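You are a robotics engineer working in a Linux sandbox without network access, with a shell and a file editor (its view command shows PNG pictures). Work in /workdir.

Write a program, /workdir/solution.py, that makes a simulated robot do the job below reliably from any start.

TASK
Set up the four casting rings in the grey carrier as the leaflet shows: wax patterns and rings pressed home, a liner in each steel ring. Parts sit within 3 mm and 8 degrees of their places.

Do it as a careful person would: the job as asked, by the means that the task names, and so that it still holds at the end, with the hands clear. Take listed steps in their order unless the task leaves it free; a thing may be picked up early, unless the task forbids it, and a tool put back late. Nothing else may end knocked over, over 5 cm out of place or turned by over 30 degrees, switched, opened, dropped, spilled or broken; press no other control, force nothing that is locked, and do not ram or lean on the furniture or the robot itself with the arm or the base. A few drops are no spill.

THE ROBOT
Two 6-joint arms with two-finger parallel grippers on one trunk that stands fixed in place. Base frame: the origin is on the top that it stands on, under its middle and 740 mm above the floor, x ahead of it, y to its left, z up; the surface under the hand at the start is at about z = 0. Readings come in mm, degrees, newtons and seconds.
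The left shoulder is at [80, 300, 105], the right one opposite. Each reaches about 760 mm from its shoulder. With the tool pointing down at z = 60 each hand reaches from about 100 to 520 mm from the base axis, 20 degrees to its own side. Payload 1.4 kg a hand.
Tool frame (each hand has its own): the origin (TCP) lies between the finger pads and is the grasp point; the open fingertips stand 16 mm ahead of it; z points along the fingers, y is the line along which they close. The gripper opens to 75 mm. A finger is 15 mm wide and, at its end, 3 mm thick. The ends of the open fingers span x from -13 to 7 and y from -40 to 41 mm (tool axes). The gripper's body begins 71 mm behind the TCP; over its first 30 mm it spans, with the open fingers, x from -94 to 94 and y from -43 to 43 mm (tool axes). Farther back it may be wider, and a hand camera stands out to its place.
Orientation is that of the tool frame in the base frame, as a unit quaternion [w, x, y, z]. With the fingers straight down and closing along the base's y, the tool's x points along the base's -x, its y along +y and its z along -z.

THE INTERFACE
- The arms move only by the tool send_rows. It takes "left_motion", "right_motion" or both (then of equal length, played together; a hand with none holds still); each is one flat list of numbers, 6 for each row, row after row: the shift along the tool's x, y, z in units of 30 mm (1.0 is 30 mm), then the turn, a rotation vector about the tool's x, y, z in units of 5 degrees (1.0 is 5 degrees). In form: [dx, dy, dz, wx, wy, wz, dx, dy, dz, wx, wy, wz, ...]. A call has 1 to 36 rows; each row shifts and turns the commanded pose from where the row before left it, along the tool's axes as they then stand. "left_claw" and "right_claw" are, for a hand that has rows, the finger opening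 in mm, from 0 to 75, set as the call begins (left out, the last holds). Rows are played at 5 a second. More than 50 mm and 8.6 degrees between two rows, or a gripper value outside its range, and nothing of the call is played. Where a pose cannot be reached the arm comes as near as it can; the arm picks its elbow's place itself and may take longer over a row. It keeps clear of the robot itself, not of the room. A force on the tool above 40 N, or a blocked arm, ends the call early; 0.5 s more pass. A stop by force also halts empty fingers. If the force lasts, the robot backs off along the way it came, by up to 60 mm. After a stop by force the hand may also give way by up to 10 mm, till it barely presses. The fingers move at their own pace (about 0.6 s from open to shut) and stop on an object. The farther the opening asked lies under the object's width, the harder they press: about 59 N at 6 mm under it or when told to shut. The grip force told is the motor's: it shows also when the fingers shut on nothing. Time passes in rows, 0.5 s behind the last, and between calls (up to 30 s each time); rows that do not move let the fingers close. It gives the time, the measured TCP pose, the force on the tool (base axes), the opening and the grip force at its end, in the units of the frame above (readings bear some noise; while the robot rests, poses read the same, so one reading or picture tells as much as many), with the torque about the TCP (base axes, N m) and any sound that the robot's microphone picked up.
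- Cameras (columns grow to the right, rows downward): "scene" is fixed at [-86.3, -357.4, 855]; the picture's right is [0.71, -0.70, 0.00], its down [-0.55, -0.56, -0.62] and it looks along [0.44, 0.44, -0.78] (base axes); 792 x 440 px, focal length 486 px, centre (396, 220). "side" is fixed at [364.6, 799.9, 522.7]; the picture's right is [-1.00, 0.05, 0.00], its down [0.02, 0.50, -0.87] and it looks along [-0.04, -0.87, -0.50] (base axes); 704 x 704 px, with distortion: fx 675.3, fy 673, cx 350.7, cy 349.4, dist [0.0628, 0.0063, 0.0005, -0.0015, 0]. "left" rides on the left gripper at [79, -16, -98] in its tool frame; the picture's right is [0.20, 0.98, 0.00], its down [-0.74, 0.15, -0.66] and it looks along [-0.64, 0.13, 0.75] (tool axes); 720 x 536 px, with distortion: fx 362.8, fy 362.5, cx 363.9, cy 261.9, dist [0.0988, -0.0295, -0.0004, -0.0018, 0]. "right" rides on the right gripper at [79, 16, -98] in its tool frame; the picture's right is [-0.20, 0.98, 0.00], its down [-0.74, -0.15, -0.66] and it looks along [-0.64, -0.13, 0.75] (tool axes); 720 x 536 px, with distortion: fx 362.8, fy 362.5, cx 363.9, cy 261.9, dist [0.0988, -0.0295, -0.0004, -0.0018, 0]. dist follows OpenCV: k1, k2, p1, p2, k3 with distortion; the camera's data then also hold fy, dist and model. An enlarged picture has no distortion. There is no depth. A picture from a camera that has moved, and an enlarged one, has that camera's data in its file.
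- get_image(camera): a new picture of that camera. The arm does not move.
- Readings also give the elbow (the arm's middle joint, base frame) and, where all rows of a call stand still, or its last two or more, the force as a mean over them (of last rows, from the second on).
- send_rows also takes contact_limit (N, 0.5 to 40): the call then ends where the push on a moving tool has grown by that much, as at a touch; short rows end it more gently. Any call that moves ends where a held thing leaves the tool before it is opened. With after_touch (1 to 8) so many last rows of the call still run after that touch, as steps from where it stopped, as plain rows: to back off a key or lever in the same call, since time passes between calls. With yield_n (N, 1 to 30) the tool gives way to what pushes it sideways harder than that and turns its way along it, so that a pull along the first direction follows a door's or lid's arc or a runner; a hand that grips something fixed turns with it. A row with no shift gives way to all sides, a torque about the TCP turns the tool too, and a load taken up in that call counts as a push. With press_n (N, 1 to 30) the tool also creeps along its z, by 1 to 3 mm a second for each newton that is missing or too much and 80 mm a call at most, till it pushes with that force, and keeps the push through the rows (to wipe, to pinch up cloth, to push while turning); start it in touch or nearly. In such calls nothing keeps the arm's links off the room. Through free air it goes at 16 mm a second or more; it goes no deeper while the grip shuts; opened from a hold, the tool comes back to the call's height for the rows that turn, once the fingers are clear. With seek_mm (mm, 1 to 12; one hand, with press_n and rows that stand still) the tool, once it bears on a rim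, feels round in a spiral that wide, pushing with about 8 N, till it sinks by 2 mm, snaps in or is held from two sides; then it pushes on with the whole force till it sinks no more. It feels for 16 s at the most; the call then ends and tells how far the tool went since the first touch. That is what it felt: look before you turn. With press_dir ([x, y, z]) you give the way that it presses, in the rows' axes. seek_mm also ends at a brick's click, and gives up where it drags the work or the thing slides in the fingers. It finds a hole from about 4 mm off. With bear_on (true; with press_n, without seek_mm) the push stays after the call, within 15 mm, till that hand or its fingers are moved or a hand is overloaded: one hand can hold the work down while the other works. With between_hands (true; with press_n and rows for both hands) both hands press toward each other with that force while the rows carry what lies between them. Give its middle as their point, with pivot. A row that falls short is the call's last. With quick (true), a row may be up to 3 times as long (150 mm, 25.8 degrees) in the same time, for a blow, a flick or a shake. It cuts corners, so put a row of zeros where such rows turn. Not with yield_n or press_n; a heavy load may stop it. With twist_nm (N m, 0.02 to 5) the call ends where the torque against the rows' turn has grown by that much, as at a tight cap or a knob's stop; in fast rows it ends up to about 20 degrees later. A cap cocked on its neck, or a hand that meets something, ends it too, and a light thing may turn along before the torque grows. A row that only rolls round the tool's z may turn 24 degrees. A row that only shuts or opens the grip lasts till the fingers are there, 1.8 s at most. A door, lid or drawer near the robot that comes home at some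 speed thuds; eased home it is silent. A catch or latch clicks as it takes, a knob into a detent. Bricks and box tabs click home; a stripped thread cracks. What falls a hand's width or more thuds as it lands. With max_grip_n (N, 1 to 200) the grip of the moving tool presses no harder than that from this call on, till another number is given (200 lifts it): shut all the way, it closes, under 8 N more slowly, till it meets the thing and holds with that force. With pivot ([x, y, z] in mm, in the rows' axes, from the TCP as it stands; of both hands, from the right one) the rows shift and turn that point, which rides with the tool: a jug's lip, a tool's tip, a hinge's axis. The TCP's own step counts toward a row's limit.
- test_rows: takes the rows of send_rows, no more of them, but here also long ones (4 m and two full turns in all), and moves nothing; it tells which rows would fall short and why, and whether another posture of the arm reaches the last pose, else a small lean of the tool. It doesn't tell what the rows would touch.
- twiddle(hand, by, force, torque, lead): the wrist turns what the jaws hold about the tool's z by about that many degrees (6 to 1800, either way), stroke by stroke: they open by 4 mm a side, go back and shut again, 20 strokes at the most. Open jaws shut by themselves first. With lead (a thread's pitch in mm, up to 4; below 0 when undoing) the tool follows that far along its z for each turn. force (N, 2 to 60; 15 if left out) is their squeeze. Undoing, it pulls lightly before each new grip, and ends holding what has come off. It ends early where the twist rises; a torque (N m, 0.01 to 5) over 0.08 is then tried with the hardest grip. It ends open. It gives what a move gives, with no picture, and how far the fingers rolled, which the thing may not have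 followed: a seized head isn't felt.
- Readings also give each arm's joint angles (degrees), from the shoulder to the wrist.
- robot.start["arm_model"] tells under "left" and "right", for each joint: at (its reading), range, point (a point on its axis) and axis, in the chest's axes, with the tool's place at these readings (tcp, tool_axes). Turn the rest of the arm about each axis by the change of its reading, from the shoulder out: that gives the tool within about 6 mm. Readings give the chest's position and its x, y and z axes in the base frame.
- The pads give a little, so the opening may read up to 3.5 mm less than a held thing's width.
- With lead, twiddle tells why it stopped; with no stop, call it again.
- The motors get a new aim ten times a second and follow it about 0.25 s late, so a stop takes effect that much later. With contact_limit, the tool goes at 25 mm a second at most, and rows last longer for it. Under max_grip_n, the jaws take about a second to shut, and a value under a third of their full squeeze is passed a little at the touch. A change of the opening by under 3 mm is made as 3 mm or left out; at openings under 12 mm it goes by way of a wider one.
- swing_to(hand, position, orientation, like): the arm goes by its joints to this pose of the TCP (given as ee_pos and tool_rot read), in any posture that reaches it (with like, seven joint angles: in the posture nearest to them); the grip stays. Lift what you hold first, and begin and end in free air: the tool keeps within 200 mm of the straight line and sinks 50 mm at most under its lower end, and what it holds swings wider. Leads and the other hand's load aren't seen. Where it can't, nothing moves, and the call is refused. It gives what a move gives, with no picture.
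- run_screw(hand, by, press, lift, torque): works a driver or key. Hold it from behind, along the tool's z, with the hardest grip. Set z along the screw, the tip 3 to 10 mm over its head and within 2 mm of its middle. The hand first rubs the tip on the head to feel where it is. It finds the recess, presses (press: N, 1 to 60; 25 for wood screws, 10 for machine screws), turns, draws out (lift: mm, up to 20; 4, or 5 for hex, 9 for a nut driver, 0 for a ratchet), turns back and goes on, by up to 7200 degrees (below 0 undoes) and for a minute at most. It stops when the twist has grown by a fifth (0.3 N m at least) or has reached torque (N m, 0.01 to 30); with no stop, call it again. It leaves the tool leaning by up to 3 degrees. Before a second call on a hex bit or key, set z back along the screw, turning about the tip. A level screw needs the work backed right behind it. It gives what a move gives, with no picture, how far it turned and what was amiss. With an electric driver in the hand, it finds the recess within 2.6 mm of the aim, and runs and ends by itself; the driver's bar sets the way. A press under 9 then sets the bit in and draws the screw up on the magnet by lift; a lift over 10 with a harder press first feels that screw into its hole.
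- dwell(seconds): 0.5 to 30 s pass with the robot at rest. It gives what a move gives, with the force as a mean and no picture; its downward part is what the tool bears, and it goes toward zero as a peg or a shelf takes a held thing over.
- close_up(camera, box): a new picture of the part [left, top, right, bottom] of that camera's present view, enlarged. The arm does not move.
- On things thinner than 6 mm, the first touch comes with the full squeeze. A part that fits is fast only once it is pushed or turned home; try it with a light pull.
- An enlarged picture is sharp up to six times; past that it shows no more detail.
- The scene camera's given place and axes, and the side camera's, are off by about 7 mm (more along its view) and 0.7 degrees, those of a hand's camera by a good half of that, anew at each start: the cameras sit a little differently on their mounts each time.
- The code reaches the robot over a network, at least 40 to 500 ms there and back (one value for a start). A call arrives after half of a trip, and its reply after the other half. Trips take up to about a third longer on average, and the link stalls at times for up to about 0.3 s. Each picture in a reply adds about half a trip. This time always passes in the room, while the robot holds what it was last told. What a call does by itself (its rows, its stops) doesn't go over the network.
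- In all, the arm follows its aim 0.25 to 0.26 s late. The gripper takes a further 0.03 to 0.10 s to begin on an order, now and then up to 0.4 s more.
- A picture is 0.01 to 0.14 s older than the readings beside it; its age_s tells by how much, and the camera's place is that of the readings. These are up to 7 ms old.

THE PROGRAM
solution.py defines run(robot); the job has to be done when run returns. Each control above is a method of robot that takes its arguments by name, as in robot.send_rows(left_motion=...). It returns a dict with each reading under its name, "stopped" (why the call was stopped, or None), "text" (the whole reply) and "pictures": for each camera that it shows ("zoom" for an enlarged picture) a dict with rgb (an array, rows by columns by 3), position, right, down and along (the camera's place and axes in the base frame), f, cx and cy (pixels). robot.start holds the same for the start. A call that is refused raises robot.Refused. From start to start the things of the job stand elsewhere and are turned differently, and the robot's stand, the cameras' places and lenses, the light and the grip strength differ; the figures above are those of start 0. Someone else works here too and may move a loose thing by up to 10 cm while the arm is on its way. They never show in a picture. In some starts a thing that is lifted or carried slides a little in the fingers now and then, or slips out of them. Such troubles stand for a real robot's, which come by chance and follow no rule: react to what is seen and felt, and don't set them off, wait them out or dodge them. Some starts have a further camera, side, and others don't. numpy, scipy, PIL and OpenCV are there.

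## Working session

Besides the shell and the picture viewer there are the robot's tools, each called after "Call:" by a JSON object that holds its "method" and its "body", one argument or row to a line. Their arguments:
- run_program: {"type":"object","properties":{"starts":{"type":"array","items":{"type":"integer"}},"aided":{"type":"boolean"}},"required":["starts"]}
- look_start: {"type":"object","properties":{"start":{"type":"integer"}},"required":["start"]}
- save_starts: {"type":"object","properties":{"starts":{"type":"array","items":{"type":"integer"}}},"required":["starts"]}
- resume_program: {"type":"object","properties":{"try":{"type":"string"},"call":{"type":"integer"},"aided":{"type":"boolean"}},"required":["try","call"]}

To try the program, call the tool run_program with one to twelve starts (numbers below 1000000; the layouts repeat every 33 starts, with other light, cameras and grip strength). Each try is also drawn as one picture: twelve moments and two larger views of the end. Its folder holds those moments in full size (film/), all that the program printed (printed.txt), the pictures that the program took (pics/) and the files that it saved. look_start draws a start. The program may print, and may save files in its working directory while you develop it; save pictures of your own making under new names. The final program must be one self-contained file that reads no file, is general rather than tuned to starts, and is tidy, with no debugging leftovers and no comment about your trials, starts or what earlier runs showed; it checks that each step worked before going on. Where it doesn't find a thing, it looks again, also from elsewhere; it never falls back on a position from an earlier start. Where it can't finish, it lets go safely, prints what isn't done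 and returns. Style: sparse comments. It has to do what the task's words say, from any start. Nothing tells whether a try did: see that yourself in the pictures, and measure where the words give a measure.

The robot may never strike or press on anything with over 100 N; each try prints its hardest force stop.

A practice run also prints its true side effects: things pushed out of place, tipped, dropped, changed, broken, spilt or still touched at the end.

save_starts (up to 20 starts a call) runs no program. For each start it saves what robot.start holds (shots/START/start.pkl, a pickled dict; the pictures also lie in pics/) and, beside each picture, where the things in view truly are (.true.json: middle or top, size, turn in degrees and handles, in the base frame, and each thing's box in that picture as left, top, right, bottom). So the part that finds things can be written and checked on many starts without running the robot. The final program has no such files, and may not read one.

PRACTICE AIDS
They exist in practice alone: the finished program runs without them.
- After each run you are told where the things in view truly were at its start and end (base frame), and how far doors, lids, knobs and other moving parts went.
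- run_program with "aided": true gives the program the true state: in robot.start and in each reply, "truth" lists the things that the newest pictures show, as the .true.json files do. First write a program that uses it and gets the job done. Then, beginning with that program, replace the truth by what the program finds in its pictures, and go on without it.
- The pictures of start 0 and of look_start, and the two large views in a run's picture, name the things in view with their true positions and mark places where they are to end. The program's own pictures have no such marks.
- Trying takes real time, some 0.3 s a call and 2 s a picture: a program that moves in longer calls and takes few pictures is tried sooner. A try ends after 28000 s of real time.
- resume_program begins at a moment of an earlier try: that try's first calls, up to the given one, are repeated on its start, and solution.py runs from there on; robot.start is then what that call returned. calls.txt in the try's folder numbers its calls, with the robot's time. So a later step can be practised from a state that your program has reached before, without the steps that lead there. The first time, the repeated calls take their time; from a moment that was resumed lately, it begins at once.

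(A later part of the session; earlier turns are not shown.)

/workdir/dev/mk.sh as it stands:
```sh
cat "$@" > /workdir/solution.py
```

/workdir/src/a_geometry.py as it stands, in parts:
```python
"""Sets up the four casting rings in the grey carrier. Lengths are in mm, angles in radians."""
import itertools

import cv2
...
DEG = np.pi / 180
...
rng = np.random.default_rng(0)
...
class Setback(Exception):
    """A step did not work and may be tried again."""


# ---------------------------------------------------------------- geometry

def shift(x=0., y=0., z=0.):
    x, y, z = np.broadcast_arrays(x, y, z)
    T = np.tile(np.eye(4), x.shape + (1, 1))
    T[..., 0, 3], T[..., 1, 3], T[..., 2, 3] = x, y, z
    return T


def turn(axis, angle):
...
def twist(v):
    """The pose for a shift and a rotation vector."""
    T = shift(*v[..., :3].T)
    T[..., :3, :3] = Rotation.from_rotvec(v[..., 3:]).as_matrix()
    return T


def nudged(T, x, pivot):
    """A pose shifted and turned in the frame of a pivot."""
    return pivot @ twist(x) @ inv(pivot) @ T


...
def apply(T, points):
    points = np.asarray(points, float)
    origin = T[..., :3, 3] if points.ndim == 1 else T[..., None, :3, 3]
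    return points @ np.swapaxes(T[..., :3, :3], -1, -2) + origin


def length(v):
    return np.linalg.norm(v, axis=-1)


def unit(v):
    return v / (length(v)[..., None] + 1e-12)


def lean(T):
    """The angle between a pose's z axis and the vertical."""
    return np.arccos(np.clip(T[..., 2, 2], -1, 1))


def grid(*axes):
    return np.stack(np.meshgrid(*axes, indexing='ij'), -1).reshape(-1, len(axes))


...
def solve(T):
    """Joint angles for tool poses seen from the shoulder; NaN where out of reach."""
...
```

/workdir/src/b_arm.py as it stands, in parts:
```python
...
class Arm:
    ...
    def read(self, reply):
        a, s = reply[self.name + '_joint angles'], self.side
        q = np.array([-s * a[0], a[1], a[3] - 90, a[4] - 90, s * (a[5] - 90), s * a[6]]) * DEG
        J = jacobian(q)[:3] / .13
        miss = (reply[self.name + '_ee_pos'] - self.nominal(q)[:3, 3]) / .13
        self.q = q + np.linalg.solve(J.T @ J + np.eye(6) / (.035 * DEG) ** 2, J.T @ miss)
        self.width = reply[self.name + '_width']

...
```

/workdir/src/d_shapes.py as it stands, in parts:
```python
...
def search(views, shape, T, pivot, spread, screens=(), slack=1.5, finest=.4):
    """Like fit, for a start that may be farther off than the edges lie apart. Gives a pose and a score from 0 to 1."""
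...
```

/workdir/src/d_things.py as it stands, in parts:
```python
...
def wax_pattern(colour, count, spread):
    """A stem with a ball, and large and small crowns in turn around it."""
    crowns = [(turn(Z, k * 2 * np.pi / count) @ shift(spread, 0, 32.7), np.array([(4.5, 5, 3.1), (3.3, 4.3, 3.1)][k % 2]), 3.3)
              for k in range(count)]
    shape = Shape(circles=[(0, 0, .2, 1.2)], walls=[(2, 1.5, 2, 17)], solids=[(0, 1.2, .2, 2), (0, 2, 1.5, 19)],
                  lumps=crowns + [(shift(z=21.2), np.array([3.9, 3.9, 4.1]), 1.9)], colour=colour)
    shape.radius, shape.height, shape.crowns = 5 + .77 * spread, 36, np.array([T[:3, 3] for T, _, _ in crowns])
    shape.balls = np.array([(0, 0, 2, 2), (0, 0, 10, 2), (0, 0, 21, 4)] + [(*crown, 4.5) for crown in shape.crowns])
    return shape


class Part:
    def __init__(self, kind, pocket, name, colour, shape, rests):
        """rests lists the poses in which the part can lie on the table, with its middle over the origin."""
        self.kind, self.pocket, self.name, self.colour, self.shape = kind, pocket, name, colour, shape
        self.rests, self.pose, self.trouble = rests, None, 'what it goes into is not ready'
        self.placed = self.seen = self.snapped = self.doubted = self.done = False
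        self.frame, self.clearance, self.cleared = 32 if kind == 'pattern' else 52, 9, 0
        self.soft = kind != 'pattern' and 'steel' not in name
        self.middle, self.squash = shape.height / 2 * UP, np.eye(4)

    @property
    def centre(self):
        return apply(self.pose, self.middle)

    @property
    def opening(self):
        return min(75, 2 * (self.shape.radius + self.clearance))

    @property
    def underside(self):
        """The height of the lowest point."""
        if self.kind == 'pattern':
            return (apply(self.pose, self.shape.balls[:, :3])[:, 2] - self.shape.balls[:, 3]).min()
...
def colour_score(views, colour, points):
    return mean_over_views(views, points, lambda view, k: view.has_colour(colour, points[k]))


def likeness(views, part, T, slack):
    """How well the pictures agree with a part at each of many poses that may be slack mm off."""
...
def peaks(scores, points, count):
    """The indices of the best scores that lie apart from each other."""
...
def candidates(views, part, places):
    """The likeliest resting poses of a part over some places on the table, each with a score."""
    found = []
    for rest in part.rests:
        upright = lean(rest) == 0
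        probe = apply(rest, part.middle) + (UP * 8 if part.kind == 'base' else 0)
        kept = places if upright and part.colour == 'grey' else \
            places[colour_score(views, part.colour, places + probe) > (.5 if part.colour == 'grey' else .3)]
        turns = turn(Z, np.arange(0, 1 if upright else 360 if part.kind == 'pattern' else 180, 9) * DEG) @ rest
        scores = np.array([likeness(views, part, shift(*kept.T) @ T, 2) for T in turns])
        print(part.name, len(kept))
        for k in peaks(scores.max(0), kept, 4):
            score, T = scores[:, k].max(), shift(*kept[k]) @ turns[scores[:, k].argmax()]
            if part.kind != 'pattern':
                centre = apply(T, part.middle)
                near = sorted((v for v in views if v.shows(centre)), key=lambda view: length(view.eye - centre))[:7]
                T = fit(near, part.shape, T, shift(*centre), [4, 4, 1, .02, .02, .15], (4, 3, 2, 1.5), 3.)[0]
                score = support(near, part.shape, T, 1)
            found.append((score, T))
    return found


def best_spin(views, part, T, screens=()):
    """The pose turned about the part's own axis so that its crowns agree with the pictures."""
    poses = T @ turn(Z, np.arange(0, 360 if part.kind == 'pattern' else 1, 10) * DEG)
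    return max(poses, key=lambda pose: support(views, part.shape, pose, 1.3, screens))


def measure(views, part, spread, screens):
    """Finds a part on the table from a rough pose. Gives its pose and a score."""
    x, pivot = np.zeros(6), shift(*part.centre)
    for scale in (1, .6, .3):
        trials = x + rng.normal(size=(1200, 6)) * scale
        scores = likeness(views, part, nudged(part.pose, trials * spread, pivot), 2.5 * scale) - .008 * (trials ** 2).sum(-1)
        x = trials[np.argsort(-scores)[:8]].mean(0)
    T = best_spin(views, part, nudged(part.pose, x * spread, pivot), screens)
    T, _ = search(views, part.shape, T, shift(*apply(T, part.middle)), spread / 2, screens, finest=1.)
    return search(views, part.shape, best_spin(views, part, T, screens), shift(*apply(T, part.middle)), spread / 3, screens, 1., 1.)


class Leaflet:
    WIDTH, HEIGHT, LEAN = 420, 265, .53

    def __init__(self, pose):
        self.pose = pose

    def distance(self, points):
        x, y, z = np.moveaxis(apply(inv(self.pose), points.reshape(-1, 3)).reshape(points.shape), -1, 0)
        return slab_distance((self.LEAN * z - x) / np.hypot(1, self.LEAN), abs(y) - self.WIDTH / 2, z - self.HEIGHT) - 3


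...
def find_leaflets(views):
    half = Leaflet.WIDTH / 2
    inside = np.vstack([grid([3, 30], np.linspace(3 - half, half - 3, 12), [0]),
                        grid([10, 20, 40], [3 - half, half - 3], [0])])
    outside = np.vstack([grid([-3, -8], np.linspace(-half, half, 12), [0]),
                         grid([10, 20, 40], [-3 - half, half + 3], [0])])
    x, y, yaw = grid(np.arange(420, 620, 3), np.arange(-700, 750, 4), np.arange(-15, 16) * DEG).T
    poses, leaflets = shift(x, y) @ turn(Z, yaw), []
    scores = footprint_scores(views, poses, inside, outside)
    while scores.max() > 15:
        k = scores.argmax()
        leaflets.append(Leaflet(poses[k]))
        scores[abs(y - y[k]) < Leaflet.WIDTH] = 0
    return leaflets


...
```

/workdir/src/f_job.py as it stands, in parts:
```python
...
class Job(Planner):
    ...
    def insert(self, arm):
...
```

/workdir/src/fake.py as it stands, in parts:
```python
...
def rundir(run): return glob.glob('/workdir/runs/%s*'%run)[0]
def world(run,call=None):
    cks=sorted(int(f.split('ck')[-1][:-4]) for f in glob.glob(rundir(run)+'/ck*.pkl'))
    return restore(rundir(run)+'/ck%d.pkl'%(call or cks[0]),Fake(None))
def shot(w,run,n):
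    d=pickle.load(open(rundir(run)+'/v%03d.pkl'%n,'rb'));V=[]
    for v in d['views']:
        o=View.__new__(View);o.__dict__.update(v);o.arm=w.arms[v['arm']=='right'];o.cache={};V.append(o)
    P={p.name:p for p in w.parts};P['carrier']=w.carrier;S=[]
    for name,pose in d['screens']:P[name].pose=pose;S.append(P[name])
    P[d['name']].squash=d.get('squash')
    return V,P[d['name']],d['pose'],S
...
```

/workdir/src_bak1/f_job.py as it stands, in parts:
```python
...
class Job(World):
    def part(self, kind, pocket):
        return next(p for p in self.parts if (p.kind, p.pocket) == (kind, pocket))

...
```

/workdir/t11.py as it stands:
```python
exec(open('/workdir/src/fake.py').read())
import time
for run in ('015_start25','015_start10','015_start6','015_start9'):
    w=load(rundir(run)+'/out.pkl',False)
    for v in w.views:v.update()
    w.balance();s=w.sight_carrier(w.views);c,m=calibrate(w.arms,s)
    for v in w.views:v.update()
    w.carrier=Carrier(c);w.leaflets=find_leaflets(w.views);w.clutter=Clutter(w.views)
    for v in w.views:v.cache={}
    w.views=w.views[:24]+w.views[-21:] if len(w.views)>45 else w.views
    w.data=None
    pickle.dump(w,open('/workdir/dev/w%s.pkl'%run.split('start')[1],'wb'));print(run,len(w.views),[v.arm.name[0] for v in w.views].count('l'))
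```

View /workdir/m1.png

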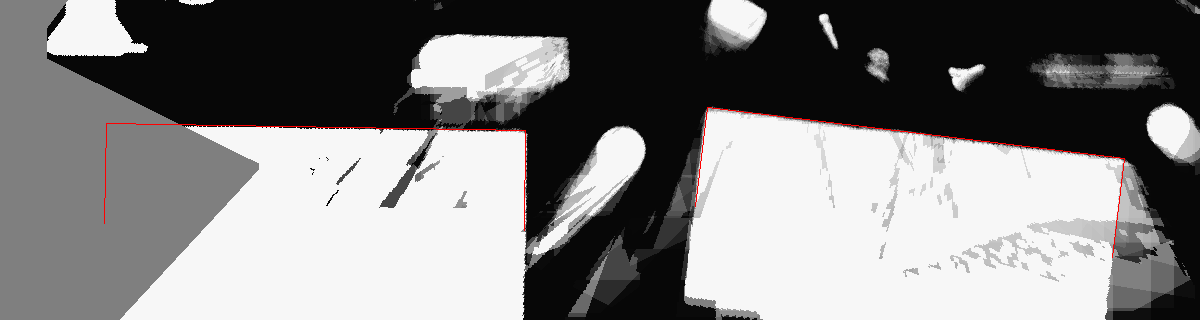

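```bash
cd /workdir; cat > e1.py <<'E'
import sys
sys.path.insert(0,'/workdir/src'); from ed import *
sub('a_geometry.py','import itertools\n','import copy\nimport itertools\nfrom collections import namedtuple\n',
'''    """A step did not work and may be tried again."""
''','''    """A step did not work and may be tried again."""


class Refusal(Setback):
    """The controller would not let an arm go that way."""
''')
sub('d_things.py', "        print(part.name, len(kept))\n", "",
"grid([10, 20, 40], [3 - half, half - 3], [0])", "grid([10, 20, 40, 60, 80], [3 - half, half - 3], [0])",
"shape.balls = np.array([(0, 0, 2, 2), (0, 0, 10, 2), (0, 0, 21, 4)] + ", "shape.balls = np.array([(0, 0, z, 2) for z in (2, 6, 10, 14)] + [(0, 0, 21, 4)] + ",
'''        self.rests, self.pose, self.trouble = rests, None, 'what it goes into is not ready'
        self.placed = self.seen = self.snapped = self.doubted = self.done = False
        self.frame, self.clearance, self.cleared = 32 if kind == 'pattern' else 52, 9, 0
''','''        self.rests, self.pose, self.guesses, self.trouble = rests, None, [], 'what it goes into is not ready'
        self.placed = self.seen = self.snapped = self.doubted = self.done = False
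        self.tries = self.presses = self.cleared = 0
''','''    @property
    def opening(self):
        return min(75, 2 * (self.shape.radius + self.clearance))

''','')
cut('d_things.py','def measure(','class Leaflet:','''def anywhere(views, part, point):
    """Rough poses of a part that may lie any way round near a point."""
    places = point * [1, 1, 0] + rng.uniform([-65, -65, 2], [65, 65, 62], (150000, 3))
    if part.colour != 'grey':
        places = places[colour_score(views, part.colour, places) > .5]
    if len(places) < 5:
        return []
    poses = shift(*rng.choice(places, 120000).T)
    poses[:, :3, :3] = Rotation.from_quat(rng.normal(size=(len(poses), 4))).as_matrix()
    centring = shift(*-part.middle)
    poses = poses[np.argsort(-likeness(views, part, poses @ centring, 4))[:400]]
    for slack in (4, 3, 2, 1.5):
        trials = poses[:, None] @ twist(rng.normal(size=(40, 6)) * [.6, .6, .6, .025, .025, 0] * slack)
        scores = likeness(views, part, trials.reshape(-1, 4, 4) @ centring, slack).reshape(len(poses), -1)
        poses = trials[np.arange(len(poses)), scores.argmax(1)]
    return [poses[k] @ centring for k in peaks(scores.max(1), poses[:, :3, 3], 3)]


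def measure(views, part, pose, screens):
    """Finds a part from a rough pose in pictures whose cameras are a little off. Gives its pose and a score."""
    def refine(views, T, scale, slack):
        T = best_spin(views, part, T, screens)
        return search(views, part.shape, T, shift(*apply(T, part.middle)), spread * scale, screens, slack, 1.)

    tilt = .2 if part.kind == 'pattern' else .06
    x, pivot, spread = np.zeros(6), shift(*apply(pose, part.middle)), np.array([4, 4, 3, tilt, tilt, .2])
    for scale in (1, .6, .3):
        trials = x + rng.normal(size=(1200, 6)) * scale
        scores = likeness(views, part, nudged(pose, trials * spread, pivot), 2.5 * scale) - .008 * (trials ** 2).sum(-1)
        x = trials[np.argsort(-scores)[:8]].mean(0)
    pose = nudged(pose, x * spread, pivot)
    poses, scores = zip(*[refine([view], pose, .6, 2.) for view in views])
    seen = apply(np.array(poses), part.middle)
    rays = unit(seen - [view.eye for view in views])
    across = np.eye(3) - .97 * rays[:, :, None] * rays[:, None, :]
    centre = np.linalg.solve(across.sum(0), np.einsum('vij,vj->i', across, seen))
    gaps = np.einsum('vij,vj->vi', across, centre - seen)
    views = [view.shifted(gap) for view, gap in zip(views, gaps)]
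    best = np.argmax(scores)
    pose, score = refine(views, shift(*centre - seen[best]) @ poses[best], .3, 1.)
    if part.kind in ('ring', 'liner') and lean(pose) > 90 * DEG:
        pose = pose @ shift(z=part.shape.height) @ turn(X, np.pi)
    return pose, min(score, min(scores) + .12) - .04 * max(0, length(gaps).max() - 3)


''')
sub('c_view.py','''    @property
    def eye(self):''','''    def shifted(self, by):
        view = copy.copy(self)
        view.pose = shift(*by) @ self.pose
        return view

    @property
    def eye(self):''')
E
python3 e1.py; sed -i 's/w.views=w.views\[:24\].*/w.views=[v for v in w.views if v.f<400][:45]/; s/    for v in w.views:v.update()$/    w.views=[v for v in w.views if v.f<400];[v.update() for v in w.views]/' t11.py
cat > t3.py <<'E'
exec(open('/workdir/src/fake.py').read())
import time,re
cv2.setNumThreads(1)
for run in sys.argv[1:]:
  w=world(run)
  for l in open(rundir(run)+'/log.txt'):
    m=re.search(r'#(\d+) inspect share ([\d.]+)',l)
    if not m or float(m[2])<.39: continue
    V,p,T,S=shot(w,run,int(m[1]));c=apply(T,p.middle)
    t=time.process_time()
    yaw=np.arctan2(T[1,2],T[0,2])
    rest=p.rests[0] if p.kind=='pattern' or lean(T)<.5 else p.rests[1]
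    P,sh=measure(V,p,shift(*c[:2]+rng.normal(size=2)*3)@turn(Z,yaw+rng.normal()*.1)@rest,S)
    p.pose=P
    out='%.2f lean %.0f under %.1f d%s %.1fs'%(sh,lean(P)/DEG,p.underside,(apply(P,p.middle)-c).round(1),time.process_time()-t)
    t=time.process_time()
    A=anywhere(V,p,c+rng.normal(size=3)*10);t1=time.process_time()-t
    R=[measure(V,p,a,S) for a in A]
    print(m[1],p.name[:12],m[2],'%.0f'%(lean(T)/DEG),'|',out,'| %.1fs'%t1,*['%.2f@%.0f/%.0f'%(s,length(apply(P,p.middle)-c),lean(P)/DEG) for P,s in R],flush=True)
E
(OMP_NUM_THREADS=1 python3 t3.py 033_start43 > o0.txt 2>&1 &  OMP_NUM_THREADS=1 python3 t3.py 033_start58 > o1.txt 2>&1; wait); cat o0.txt o1.txt
```

```text
1 red sprue ba 0.80 1 | 0.91 lean 0 under 0.3 d[-0.  0.  0.] 1.3s | 2.3s 0.34@10/30 0.48@1/11 0.36@31/70
14 green sprue  0.90 0 | 0.90 lean 0 under -0.9 d[-0.1 -0.   0.1] 1.4s | 2.3s 0.40@9/38 0.46@9/17 0.28@16/73
27 yellow sprue 0.92 0 | 0.92 lean 0 under -0.1 d[-0.  0. -0.] 1.4s | 2.3s 0.54@2/9 0.43@10/24 0.36@10/31
42 blue sprue b 0.64 2 | 0.90 lean 0 under 0.4 d[0.4 0.  0. ] 1.4s | 2.1s 0.48@7/16 0.35@5/35 0.22@61/37
59 red wax patt 0.40 110 | 0.55 lean 92 under -1.1 d[ 2.8 -0.8 -2.9] 0.9s | 0.4s 0.44@2/120 0.12@55/7 0.12@41/15
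60 red wax patt 0.46 81 | 0.64 lean 85 under -0.1 d[ 3.4 -1.1 -4.6] 0.9s | 0.4s 0.42@2/111 0.12@55/35 0.12@52/168
62 green wax pa 0.68 86 | 0.68 lean 86 under -0.6 d[ 0.  -0.1  0.1] 1.1s | 0.4s 0.65@0/86 0.31@17/166 0.12@61/71
80 blue wax pat 0.55 72 | 0.69 lean 72 under -0.5 d[0.1 0.2 0.2] 1.8s | 0.4s 0.72@0/72 0.21@19/23 0.15@16/23
82 blue wax pat 0.55 70 | 0.58 lean 70 under 1.0 d[ 0.2 -0.2 -0.1] 1.8s | 0.4s 0.55@0/70 0.16@44/98 0.12@48/127
98 red wax patt 0.65 89 | 0.73 lean 88 under -1.0 d[ 0.   0.1 -0.2] 0.9s | 0.3s 0.71@0/87 0.13@53/174 0.12@58/142
154 yellow wax p 0.76 77 | 0.59 lean 78 under 0.5 d[ 0.   0.  -0.1] 1.5s | 0.4s 0.76@0/77 0.20@19/12 0.41@14/136
176 red wax patt 0.55 88 | 0.66 lean 87 under -2.0 d[ 0.2 -0.4  0.3] 0.9s | 0.3s 0.68@1/88 0.12@38/118 0.12@42/178
178 red wax patt 0.65 88 | 0.72 lean 86 under 0.5 d[-0.  -0.1 -0.3] 0.9s | 0.4s 0.71@0/85 0.26@18/3 0.12@37/156
198 red wax patt 0.71 86 | 0.75 lean 87 under -0.6 d[-0.1  0.  -0. ] 0.9s | 0.3s 0.72@0/86 0.12@56/36 0.12@67/130
206 red wax patt 0.68 87 | 0.73 lean 86 under 1.2 d[-0.   0.1 -0.2] 1.0s | 0.4s 0.73@0/86 0.14@33/152 0.12@49/150
214 red wax patt 0.50 87 | 0.66 lean 87 under 0.6 d[0.4 0.1 0.2] 0.9s | 0.4s 0.71@1/86 0.31@17/166 0.23@41/152
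239 small steel  0.69 90 | 0.72 lean 90 under -2.1 d[-0.2  0.   0.2] 1.0s | 1.6s 0.26@31/79 0.30@30/82 0.26@48/19
242 small steel  0.60 90 | 0.75 lean 90 under 1.0 d[ 0.3 -0.6 -0.5] 1.0s | 1.8s 0.31@5/49 0.12@82/57 0.34@21/90
259 green silico 0.64 90 | 0.67 lean 90 under 1.3 d[ 0.  -0.1 -0.2] 1.0s | 2.5s 0.67@0/90 0.26@17/45 0.26@28/45
262 green silico 0.73 90 | 0.92 lean 90 under 0.6 d[-0.6  1.2 -0.7] 0.9s | 2.2s 0.91@1/90 0.14@18/25 0.27@16/51
290 yellow silic 0.77 0 | 0.84 lean 0 under 0.9 d[ 0.1 -0.1 -0.1] 1.1s | 1.6s 0.87@0/0 0.48@3/7 0.19@30/17
309 large steel  0.73 0 | 0.77 lean 0 under 0.2 d[-0.   0.1 -0.3] 1.1s | 1.8s 0.48@4/11 0.57@3/5 0.24@13/14
343 small steel  0.47 90 | 0.49 lean 88 under -6.8 d[ 2.7  1.4 -1.7] 0.9s | 1.6s 0.45@36/70 0.41@46/46 0.19@30/76
345 small steel  0.45 90 | 0.46 lean 90 under -1.0 d[ 1.1 -0.7  8.6] 0.9s | 1.5s 0.31@49/11 0.26@73/72 0.20@76/29
347 large ring l 0.64 0 | 0.94 lean 0 under 0.4 d[ 0.4 -0.2  0.3] 1.2s | 1.8s 0.67@1/2 0.43@7/19 0.27@24/4
1 red sprue ba 0.67 2 | 0.90 lean 1 under 1.6 d[ 0.7  0.2 -0.4] 1.2s | 2.4s 0.45@10/21 0.49@7/20 0.17@65/24
16 green sprue  0.90 1 | 0.92 lean 0 under -0.3 d[ 0. -0. -0.] 1.4s | 2.4s 0.92@0/0 0.30@14/78 0.36@8/34
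29 yellow sprue 0.66 0 | 0.86 lean 0 under 1.0 d[-0.1 -0.4  0. ] 1.6s | 2.2s 0.49@7/9 0.37@4/159 0.28@16/89
44 blue sprue b 0.67 1 | 0.79 lean 0 under 0.8 d[ 0.2 -0.2 -0.1] 1.4s | 2.2s 0.49@7/20 0.31@24/83 0.43@7/31
63 red wax patt 0.62 86 | 0.75 lean 87 under 0.7 d[0.1 0.3 0.6] 0.9s | 0.3s 0.73@1/87 0.12@34/101 0.12@55/129
65 red wax patt 0.69 87 | 0.70 lean 87 under 0.9 d[ 0.  -0.2 -0.5] 0.9s | 0.3s 0.71@0/87 0.12@43/111 0.12@43/53
84 green wax pa 0.59 84 | 0.62 lean 86 under 1.4 d[-0.3 -0.1  0.7] 1.2s | 0.4s 0.46@2/96 0.24@15/14 0.21@38/110
86 yellow wax p 0.51 75 | 0.48 lean 78 under -2.8 d[-1.3 -0.9  0.2] 1.5s | 0.3s 0.67@1/76 0.24@15/158 0.13@39/51
107 green wax pa 0.70 86 | 0.67 lean 87 under -2.3 d[-0.1  0.1  0.1] 1.1s | 0.3s 0.68@0/86 0.12@42/60 0.12@40/157
111 green wax pa 0.63 89 | 0.74 lean 86 under 0.6 d[ 0.3  0.1 -0.1] 1.2s | 0.4s 0.62@1/89 0.12@81/69 0.12@49/147
113 green wax pa 0.70 86 | 0.54 lean 85 under 1.3 d[ 0.1 -0.3 -0.4] 1.2s | 0.3s 0.56@0/85 0.12@50/131 0.11@49/163
139 blue wax pat 0.56 113 | 0.36 lean 91 under -9.1 d[ -3.    0.7 -13.8] 1.7s | 0.3s 0.48@1/110 0.16@16/55 0.20@17/139
149 small steel  0.63 91 | 0.78 lean 90 under 0.5 d[0.2 0.2 0.5] 1.0s | 1.7s 0.42@30/83 0.38@54/90 0.39@37/88
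152 small steel  0.67 90 | 0.68 lean 90 under -1.1 d[-0.1 -0.2  0.1] 1.0s | 1.9s 0.30@38/83 0.46@87/30 0.31@35/69
177 green silico 0.83 90 | 0.78 lean 90 under 0.5 d[ 0.  -0.2 -0.1] 0.9s | 2.5s 0.78@0/90 0.35@18/11 0.24@15/21
195 yellow silic 0.93 0 | 0.94 lean 0 under 0.6 d[ 0.  -0.  -0.1] 1.3s | 2.5s 0.94@0/0 0.59@1/3 0.40@26/16
219 green silico 0.84 0 | 0.91 lean 0 under 1.2 d[ 0.   0.1 -0.1] 1.1s | 1.9s 0.48@23/7 0.44@67/90 0.41@14/38
250 small ring l 0.88 0 | 0.89 lean 0 under 1.1 d[0. 0. 0.] 1.0s | 1.5s 0.89@0/0 0.22@54/50 0.37@22/16
253 small ring l 0.76 0 | 0.89 lean 0 under 0.7 d[ 0.2 -0.1  0.1] 0.9s | 1.6s 0.70@4/8 0.48@19/2 0.35@9/30
```

```bash
cd /workdir; ls; ls src; wc -l src/*.py; cat src/mk.sh; cat src/a_geometry.py
```

```text
dev
e1.py
exp_l1.py
m.py
m1.png
m2.png
o0.txt
o1.txt
pics
runs
shots
solution.py
src
src_bak1
src_bak2
src_bak3
src_bak4
start0
t1.py
t10.py
t11.py
t12.py
t13.py
t2.py
t3.py
t4.py
t5.pkl
t5.py
t5b.py
t6.py
t7.py
t8.py
t9.py
top.txt
tr.py
a_geometry.py
b_arm.py
c_view.py
d_shapes.py
d_things.py
e_world.py
ed.py
f_job.py
fake.py
mk.sh
x_dev.py
   180 src/a_geometry.py
   258 src/b_arm.py
   171 src/c_view.py
   218 src/d_shapes.py
   342 src/d_things.py
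   286 src/e_world.py
    11 src/ed.py
   528 src/f_job.py
    33 src/fake.py
   106 src/x_dev.py
  2133 total
# usage: mk.sh [resume checkpoint] [python expr of part indices] [experiment file]
cd /workdir/src; (cat [a-w]_*.py x_dev.py; echo; echo "RESUME='$1'"; echo "ONLY=${2:-range(14)}"; [ -n "$3" ] && cat $3) > /workdir/solution.py; true
"""Sets up the four casting rings in the grey carrier. Lengths are in mm, angles in radians."""
import copy
import itertools
from collections import namedtuple

import cv2
import numpy as np
from scipy import ndimage
from scipy.optimize import least_squares
from scipy.spatial.transform import Rotation

DEG = np.pi / 180
X, Y, Z = 0, 1, 2
UP = np.array([0., 0., 1.])
rng = np.random.default_rng(0)
inv = np.linalg.inv


class Setback(Exception):
    """A step did not work and may be tried again."""


class Refusal(Setback):
    """The controller would not let an arm go that way."""


# ---------------------------------------------------------------- geometry

def shift(x=0., y=0., z=0.):
    x, y, z = np.broadcast_arrays(x, y, z)
    T = np.tile(np.eye(4), x.shape + (1, 1))
    T[..., 0, 3], T[..., 1, 3], T[..., 2, 3] = x, y, z
    return T


def turn(axis, angle):
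    T = np.tile(np.eye(4), np.shape(angle) + (1, 1))
    i, j = (axis + 1) % 3, (axis + 2) % 3
    T[..., i, i] = T[..., j, j] = np.cos(angle)
    T[..., j, i] = np.sin(angle)
    T[..., i, j] = -T[..., j, i]
    return T


def twist(v):
    """The pose for a shift and a rotation vector."""
    T = shift(*v[..., :3].T)
    T[..., :3, :3] = Rotation.from_rotvec(v[..., 3:]).as_matrix()
    return T


def nudged(T, x, pivot):
    """A pose shifted and turned in the frame of a pivot."""
    return pivot @ twist(x) @ inv(pivot) @ T


def untwist(T):
    return np.concatenate([T[..., :3, 3], Rotation.from_matrix(T[..., :3, :3]).as_rotvec()], -1)


def apply(T, points):
    points = np.asarray(points, float)
    origin = T[..., :3, 3] if points.ndim == 1 else T[..., None, :3, 3]
    return points @ np.swapaxes(T[..., :3, :3], -1, -2) + origin


def length(v):
    return np.linalg.norm(v, axis=-1)


def unit(v):
    return v / (length(v)[..., None] + 1e-12)


def lean(T):
    """The angle between a pose's z axis and the vertical."""
    return np.arccos(np.clip(T[..., 2, 2], -1, 1))


def grid(*axes):
    return np.stack(np.meshgrid(*axes, indexing='ij'), -1).reshape(-1, len(axes))


def spokes(count):
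    """Directions all round the z axis, and the tangents there."""
    return np.moveaxis(turn(Z, np.arange(count) * 2 * np.pi / count)[:, :3, :2], -1, 0)


def segment_distance(points, a, b):
    a, d = np.asarray(a, float), np.subtract(b, a)
    t = np.clip(((points - a) * d).sum(-1) / (d * d).sum(-1), 0, 1)
    return length(points - a - t[..., None] * d)


# ---------------------------------------------------------------- kinematics

LINKS = [((0, 0, 0), Z), ((20, 0, 0), Y), ((0, 0, 264), Y), ((245, 0, 60), Y), ((0, 0, -74), X), ((0, 0, 0), Z)]
DOWN = np.diag([-1., 1., -1., 1.])
FLANGE = DOWN @ shift(44, 0, 166.25)
MASSES = [(1, (0, 0, 132), 1.2), (2, (122, 0, 30), 1.), (3, (30, 0, -44), .5), (4, (0, 0, 0), .4), (6, (-40, 0, -95), .7)]


def frames(q):
    """The frames after each joint, then the tool's, seen from the shoulder."""
    T, out = np.eye(4), []
    for j, (offset, axis) in enumerate(LINKS):
        T = T @ shift(*offset) @ turn(axis, q[..., j])
        out.append(T)
    return out + [T @ FLANGE]


def solve(T):
    """Joint angles for tool poses seen from the shoulder; NaN where out of reach."""
    wrist = T @ inv(FLANGE)
    x, y, z = np.moveaxis(wrist[..., :3, 3], -1, 0)
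    heading = np.arctan2(y, x)
    M = turn(Z, -heading) @ wrist
    pitch = np.arctan2(M[..., 0, 2], M[..., 2, 2])
    r, z = np.hypot(x, y) - 20 + 74 * np.sin(pitch), z + 74 * np.cos(pitch)
    upper, fore = 264., np.hypot(245., 60.)
    cosine = (r * r + z * z - upper ** 2 - fore ** 2) / (2 * upper * fore)
    bend = np.arccos(np.where(abs(cosine) < 1, cosine, np.nan))
    shoulder = np.arctan2(r, z) - np.arctan2(fore * np.sin(bend), upper + fore * cosine)
    elbow = bend - np.arctan2(245., 60.)
    return np.stack([heading, shoulder, elbow, pitch - shoulder - elbow, -np.arcsin(np.clip(M[..., 1, 2], -1, 1)),
                     np.arctan2(M[..., 1, 0], M[..., 1, 1])], -1)


def jacobian(q, point=(0, 0, 0)):
    F = frames(q)
    axes = np.array([F[j][:3, axis] for j, (_, axis) in enumerate(LINKS)])
    levers = apply(F[6], point) - np.array([f[:3, 3] for f in F[:6]])
    return np.vstack([np.cross(axes, levers).T, axes.T])


def gravity(q):
    """The torque of the arm's weight on each joint, in N m."""
    F = frames(q)
    torque = np.zeros(np.shape(q))
    for k, centre, mass in MASSES:
        for j, (_, axis) in enumerate(LINKS[:k + 1]):
            moment = np.cross(apply(F[k], centre) - F[j][..., :3, 3], UP * -.00981 * mass)
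            torque[..., j] += (moment * F[j][..., :3, axis]).sum(-1)
    return torque


def tool_pose(point, yaw, tilt, roll=0.):
    """Fingers down at a point; a positive tilt points them toward the camera's side."""
    return shift(*np.moveaxis(np.asarray(point, float), -1, 0)) @ turn(Z, yaw) @ DOWN @ turn(Y, tilt) @ turn(X, roll)


# The robot's shape as balls: (x, z, radius) for a finger, (x, y, z, radius) otherwise.
FINGER = np.array([(5, 14, 2), (1, 14, 2), (-3, 14, 2), (4, 7, 3), (-2, 7, 3), (-8, 7, 3), (3, -1, 4), (-6, -1, 4),
                   (-14, -1, 4), (2, -11, 5), (-10, -11, 5), (-21, -11, 5), (0, -23, 7), (-15, -23, 7), (-29, -23, 7),
                   (-2, -37, 9), (-21, -37, 9), (-40, -38, 9), (-3, -54, 11), (-28, -54, 11), (-52, -50, 11),
                   (-68, -57, 11), (-85, -62, 11), (-3, -68, 11), (-28, -68, 11), (-55, -68, 11)], float)
BODY = np.array([(x, y, -76, 16) for x in (-82, -57, -32, -7) for y in (-27, 0, 27)] + [(-80, 0, -98, 18)]
                + [(-44, 0, z, 32) for z in (-100, -125, -150, -175)], float)
BRACKET = np.array([(x, -.14 * (x + 44), .14 * x - 121, 8) for x in range(-5, 71, 15)] + [(86, -18, -107, 18)], float)
LIMBS = {3: np.array([(50, 0, -74, 38), (72, 0, -74, 36), (35, 0, -29, 34), (0, 0, 0, 42)], float),
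         2: np.array([(245 * t, 0, 60 * t, 46) for t in (.8, .6, .4, .2, 0)]),
         1: np.array([(0, 0, 264 * t, 42) for t in (.8, .6, .4, .2, 0)])}


FINGER_FILLING = np.array([(x, 16 - back, r) for back in 11 * 1.14 ** np.arange(14) - 10 for r in [1.4 + .14 * back]
                           for x in np.linspace(7 - r, r - 5 - .82 * back, 7)])


def finger_balls(finger, width):
    x, z, r = np.repeat(finger, 2, 0).T
    return np.c_[x, (width / 2 + .8 * r) * np.tile([-1, 1], len(finger)), z, r]


def hand_balls(side, width):
    return np.vstack([finger_balls(FINGER, width), BODY, BRACKET * [1, side, 1, 1]])


def place_balls(T, balls):
    centres = apply(T, balls[:, :3])
    return np.concatenate([centres, np.broadcast_to(balls[:, 3:], centres.shape[:-1] + (1,))], -1)
```

```bash
cd /workdir; cat src/b_arm.py
```

```text
# ---------------------------------------------------------------- one arm

STIFFNESS = np.array([80, 80, 80, 10, 10, 10.])
FRICTION = np.array([.42, .7, .9, 1.2, 1.1, 1.]) * DEG
JITTER = np.array([.12, .18, .18, .2, .2, .2]) * DEG
# What is calibrated: the arm's mount, the camera's mount, joint offsets, joint flex and backlash.
ERROR_MEAN = np.r_[np.zeros(18), np.array([0, .03, .03, .45, .6, .5, -.17, -.07, -.03, -.06, -.12, -.07]) * DEG]
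ERROR_SPREAD = np.r_[10, 5, 4, np.array([.7, 1, .7]) * DEG, 3, 3, 3, [.4 * DEG] * 3, [3 * DEG] * 6,
                     np.array([.01, .08, .08, .25, .25, .25] + [.07] * 6) * DEG]


class Arm:
    def __init__(self, robot, name):
        self.robot, self.name, self.side = robot, name, 1 if name == 'left' else -1
        self.shoulder = shift(60, 300 * self.side, 105)
        self.mount = shift(78.6, -16.3 * self.side, -98) @ turn(Z, -(90 + 11.7 * self.side) * DEG) \
            @ turn(X, 41.06 * DEG) @ turn(Z, np.pi)
        self.low, self.high = np.array([[-145, -88, -88, -178, -88, -118], [145, 118, 85, -2, 88, 118]]) * DEG
        self.lens = robot.start['pictures'][name]
        self.errors, self.cast = ERROR_MEAN.copy(), np.zeros(2, np.float32)
        self.lag_precision = np.tile(np.diag([1 / .3, 1 / .1, 1 / .4, 1 / .1]) ** 2, (6, 1, 1))
        self.lag_evidence = np.array([self.lag_precision[j] @ [FRICTION[j], .05 * DEG, 0, 0] for j in range(6)])
        self.held, self.in_hand, self.taken_at, self.fingertip = None, None, None, None
        self.snaps, self.shyness, self.anchor, self.partner = 0, 0, None, None
        self.read(robot.start)
        self.aim = self.q.copy()

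    def hear(self, reply):
        """Takes in the reply to a move. The resting arm creeps meanwhile."""
        self.snaps += 'heard: snap' in reply['text']
        for arm in (self, self.partner):
            arm.read(reply)

    def read(self, reply):
        a, s = reply[self.name + '_joint angles'], self.side
        q = np.array([-s * a[0], a[1], a[3] - 90, a[4] - 90, s * (a[5] - 90), s * a[6]]) * DEG
        J = jacobian(q)[:3] / .13
        miss = (reply[self.name + '_ee_pos'] - self.nominal(q)[:3, 3]) / .13
        self.q = q + np.linalg.solve(J.T @ J + np.eye(6) / (.035 * DEG) ** 2, J.T @ miss)
        self.width = reply[self.name + '_width']

    def nominal(self, q):
        return self.shoulder @ frames(q)[6]

    def bent(self, q, strain=0., errors=None):
        """True joint angles for motor angles q; strain is the aim's lead over them."""
        e = self.errors if errors is None else errors
        return q + e[12:18] + e[18:24] * gravity(q) + e[24:30] * np.tanh(4 * strain / DEG)

    def base(self, errors=None):
        return self.shoulder @ twist((self.errors if errors is None else errors)[:6])

    def lens_pose(self, errors=None):
        return self.mount @ twist((self.errors if errors is None else errors)[6:12])

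    def tool_at(self, q, strain=0., errors=None):
        return self.base(errors) @ frames(self.bent(q, strain, errors))[6]

    @property
    def tool(self):
        return self.tool_at(self.q, self.aim - self.q)

    def joints_for(self, T):
        true = solve(inv(self.base()) @ T)
        return 2 * true - self.bent(true)

    def slack(self, q):
        """The distance to the nearest joint limit."""
        return np.nan_to_num(np.minimum(q - self.low, self.high - q).min(-1), nan=-1)

    def balls(self, q, width, load=True):
        """The balls of the hand with its load, then of the wrist, the forearm and the upper arm."""
        F, base, hand = frames(self.bent(q)), self.base(), hand_balls(self.side, width)
        if load and self.held:
            hand = np.vstack([hand, place_balls(self.in_hand, self.held.shape.balls)])
        return np.concatenate([place_balls(base @ F[k], b) for k, b in [(6, hand), *LIMBS.items()]], -2)

    def body_gap(self, q, balls):
        """The distance from the arm's balls to the zones that the controller keeps around the trunk and the arms' roots."""
        p, r = balls[..., :3], balls[..., 3]
        shoulder, elbow = ((self.base() @ f)[..., None, :3, 3] for f in frames(self.bent(q))[1:3])
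        near, far = (segment_distance(p, (60, y, 0), (60, y, 90)) - 75 for y in (300 * self.side, -300 * self.side))
        own = np.minimum(near, segment_distance(p, shoulder, elbow) - 58)
        trunk = np.minimum.reduce([far, segment_distance(p, (0, 0, 0), (-200, 0, 700)) - 45,
                                   segment_distance(p, (0, 0, 0), (0, 0, 60)) - 68])
        return np.minimum((own - r)[..., :-10].min(-1), (trunk - r)[..., :-3].min(-1)) - self.shyness

    def lag_terms(self, q, way):
        load = gravity(q)
        return np.stack([way, way * abs(load), np.ones(6), load], -1)

    def lead(self, q, way):
        """How far the aim must lie beyond q to overcome friction and sag."""
        weights = np.linalg.solve(self.lag_precision, self.lag_evidence[..., None])[..., 0]
        return (self.lag_terms(q, way) * weights).sum(-1)

    def learn_lag(self, way):
        terms = self.lag_terms(self.q, way) * abs(way)[:, None] / .2
        self.lag_precision += terms[:, :, None] * terms[:, None, :]
        self.lag_evidence += terms * (self.aim - self.q)[:, None] / .2

    def play(self, aims, hold=1, width=None, test=False, **options):
        """Sends joint aims as rows, split so that no row is too long."""
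        path = [self.aim]
        for aim in list(aims) + [aims[-1]] * hold:
            aim = np.clip(aim, self.low + .2 * DEG, self.high - .2 * DEG)
            for count in itertools.count(1):
                q = np.linspace(path[-1], aim, count + 1)
                steps = self.steps(q)
                if length(steps[:, :3]).max() < 45 and length(steps[:, 3:]).max() < 8.2 * DEG:
                    break
            path += list(q[1:])
        if width is not None:
            options[self.name + '_claw'] = float(width)
        for i in range(0, len(path) - 1, 36):
            q = np.array(path[i:i + 37])
            rows = {self.name + '_motion': (self.steps(q) / np.repeat([30, 5 * DEG], 3)).ravel().tolist()}
            if test and 'fall short' in self.robot.test_rows(**rows)['text']:
                note('refused', self.robot.last['text'][:200], q[0] / DEG, q[-1] / DEG)
                self.shyness += 12
                raise Setback('the arm cannot go there')
            reply = self.robot.send_rows(**rows, **options)
            self.hear(reply)
            self.aim = q[-1]
            if reply['stopped'] or 'out of reach' in reply['text']:
                note('short', [l for l in reply['text'].split('\n') if not l.startswith(('left_', 'right_', 'chest', 'clock'))], self.q / DEG, self.aim / DEG)
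                self.recover()
                raise Setback(reply['stopped'] or 'the arm fell short')
            if self.held and self.width < 3:
                raise Setback('it slipped from the fingers')

    def steps(self, q):
        T = self.nominal(q)
        return untwist(inv(T[:-1]) @ T[1:])

    def swing(self, q):
        """Sets the commanded pose absolutely."""
        T = self.nominal(q)
        self.hear(self.robot.swing_to(hand=self.name, position=T[:3, 3].tolist(),
                                      orientation=np.roll(Rotation.from_matrix(T[:3, :3]).as_quat(), 1).tolist()))
        self.aim = q.copy()

    def recover(self):
        """After a stop the commanded pose is unknown: rises into free air and sets it anew."""
        T = self.nominal(self.q)
        count = int(np.clip((120 - T[2, 3]) / 10, 1, 7))
        row = np.r_[T[2, :3] / 3, 0, 0, 0]
        self.hear(self.robot.send_rows(**{self.name + '_motion': np.tile(row, count).tolist()}))
        try:
            self.swing(np.clip(self.q, self.low + DEG, self.high - DEG))
        except self.robot.Refused:
            self.aim = self.q.copy()

    def follow(self, path, step=40., hold=1, **options):
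        """Moves through joint waypoints, leading each joint by its friction."""
        aims, last, way = [], self.q, np.zeros(6)
        for q in path:
            travel = q - last
            way = np.where(abs(travel) > .1 * DEG, np.sign(travel), way)
            reach = abs(jacobian(q)[:3] @ travel).sum()
            count = int(max(reach / step, abs(travel).max() / (step * .19 * DEG))) + 1
            lead = self.lead(q, way)
            aims += [p + lead for p in np.linspace(last, q, count + 1)[1:]] + [q + lead] * (count > 2)
            last = q
        self.play(aims, hold, test=True, **options)
        if hold:
            self.learn_lag(way * (abs(travel) > 2 * DEG))

    def glide(self, goal, step=12., **options):
        """Moves the tool to a pose along a straight line."""
        start = self.tool
        move = np.r_[goal[:3, 3] - start[:3, 3], untwist(inv(start) @ goal)[3:]]
        count = int(max(length(move[:3]) / step, length(move[3:]) / (5 * DEG))) + 1
        poses = [shift(*move[:3] * t) @ start @ twist(np.r_[0, 0, 0, move[3:] * t])
                 for t in np.linspace(0, 1, count + 1)[1:]]
        path = self.joints_for(np.array(poses))
        if self.slack(path).min() < -2 * DEG:
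            raise Setback('out of reach')
        self.follow(path, **options)

    def rise(self, height):
        """Lifts the tool straight up as far as it can go, and the rest of the way with the shoulder."""
        path = self.joints_for(shift(z=np.linspace(0, height, int(height / 12) + 2)[1:]) @ self.tool)
        within = np.logical_and.accumulate(self.slack(path) > min(0, self.slack(self.q) - DEG))
        path = list(path[within])
        if not within.all():
            q = path[-1] if path else self.q
            path.append(q + height * (1 - within.mean()) / jacobian(q)[2, 1] * np.eye(6)[1])
        self.follow(path)

    def grip(self, width, force=None):
        options = {} if force is None else {'max_grip_n': float(force)}
        self.play([self.aim], hold=0, width=width, **options)

    def step_joints(self, change):
        """Moves only the joints with a change; friction keeps the others where they are."""
        way = np.sign(change)
        strain, lead = self.aim - self.q, self.lead(self.q, way)
        lead = np.where(way * (strain - lead) > 0, strain, lead)
        self.play([np.where(way != 0, self.q + change + lead, self.aim)], hold=2)

    def settle(self, point, goal, weights, tolerance, attitude, tries=8):
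        """Brings a point of the tool to a goal. Each joint that moves adds its own jitter, so few are used."""
        for attempt in range(tries + 1):
            T = self.tool
            miss = weights @ (goal - apply(T, point))
            if length(miss) < tolerance or attempt == tries:
                return length(miss) < tolerance
            twist_weights = np.array([.25, .25, .1]) / DEG
            miss = np.r_[miss, twist_weights * untwist(attitude @ inv(T))[3:]]
            J = jacobian(self.bent(self.q), point)
            J = np.vstack([weights @ J[:3], twist_weights[:, None] * J[3:]])
            options = []
            for used in itertools.product((0, 1), repeat=6):
                change = np.linalg.lstsq(J * used, miss, rcond=1e-6)[0] * used
                if any(used) and self.slack(self.q + change) > min(1.5 * DEG, self.slack(self.q) - .1 * DEG):
                    cost = ((J @ change - miss) ** 2).sum() + ((J * used * JITTER) ** 2).sum()
                    options.append((cost, tuple(change)))
            if not options:
                return False
            self.step_joints(np.array(min(options)[1]))

    def lower(self, point, height):
        """Lowers a point of the tool with the shoulder alone, which is the steadiest way. Gives how far it stays above."""
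        for attempt in range(3):
            above = apply(self.tool, point)[2] - height
            if above < .7:
                break
            change = -min(above, 12 if attempt == 0 else 3) / jacobian(self.bent(self.q), point)[2, 1]
            self.step_joints(change * np.eye(6)[1])
        return apply(self.tool, point)[2] - height

    def hover(self, goal, point, height):
        """The pose from which lowering a point by this height leads to a goal."""
        q = self.joints_for(goal)
        if np.isnan(q).any():
            raise Setback('out of reach')
        return self.tool_at(q + height / jacobian(self.bent(q), point)[2, 1] * np.eye(6)[1])

    def line_up(self, goal, point, height, tolerance, tries=8):
        """Brings a point of the tool to where lowering takes it to the goal. Tells whether it is there."""
        hover = self.hover(goal, point, height)
        drift = (apply(goal, point) - apply(hover, point)) / height
        weights = np.array([[1, 0, drift[0]], [0, 1, drift[1]], [0, 0, .25 * tolerance]])
        if tries and length(untwist(inv(hover @ shift(*point)) @ self.tool @ shift(*point)) * [1, 1, 1, 120, 120, 40]) > 6:
            self.glide(hover)
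        return self.settle(point, apply(hover, point), weights, tolerance, hover, tries)

    def press(self, goal, point, force):
        """Pushes straight down at a point of the tool, by aiming each joint beyond a goal as far as its spring asks."""
        q = self.joints_for(goal)
        rest = q + self.lead(q, np.zeros(6))
        bend = -force / 1000 * jacobian(self.bent(q), point)[2] / STIFFNESS
        self.play(np.vstack([np.linspace(self.aim, rest, 4)[1:], np.linspace(rest, rest + bend, 11)[1:]]), hold=3)
        note('   force', np.array(self.robot.last[self.name + '_ft_force']), apply(self.tool, point) - apply(goal, point))
        self.play(np.linspace(self.aim, self.q + self.lead(self.q, np.zeros(6)), 5)[1:], hold=2)
```

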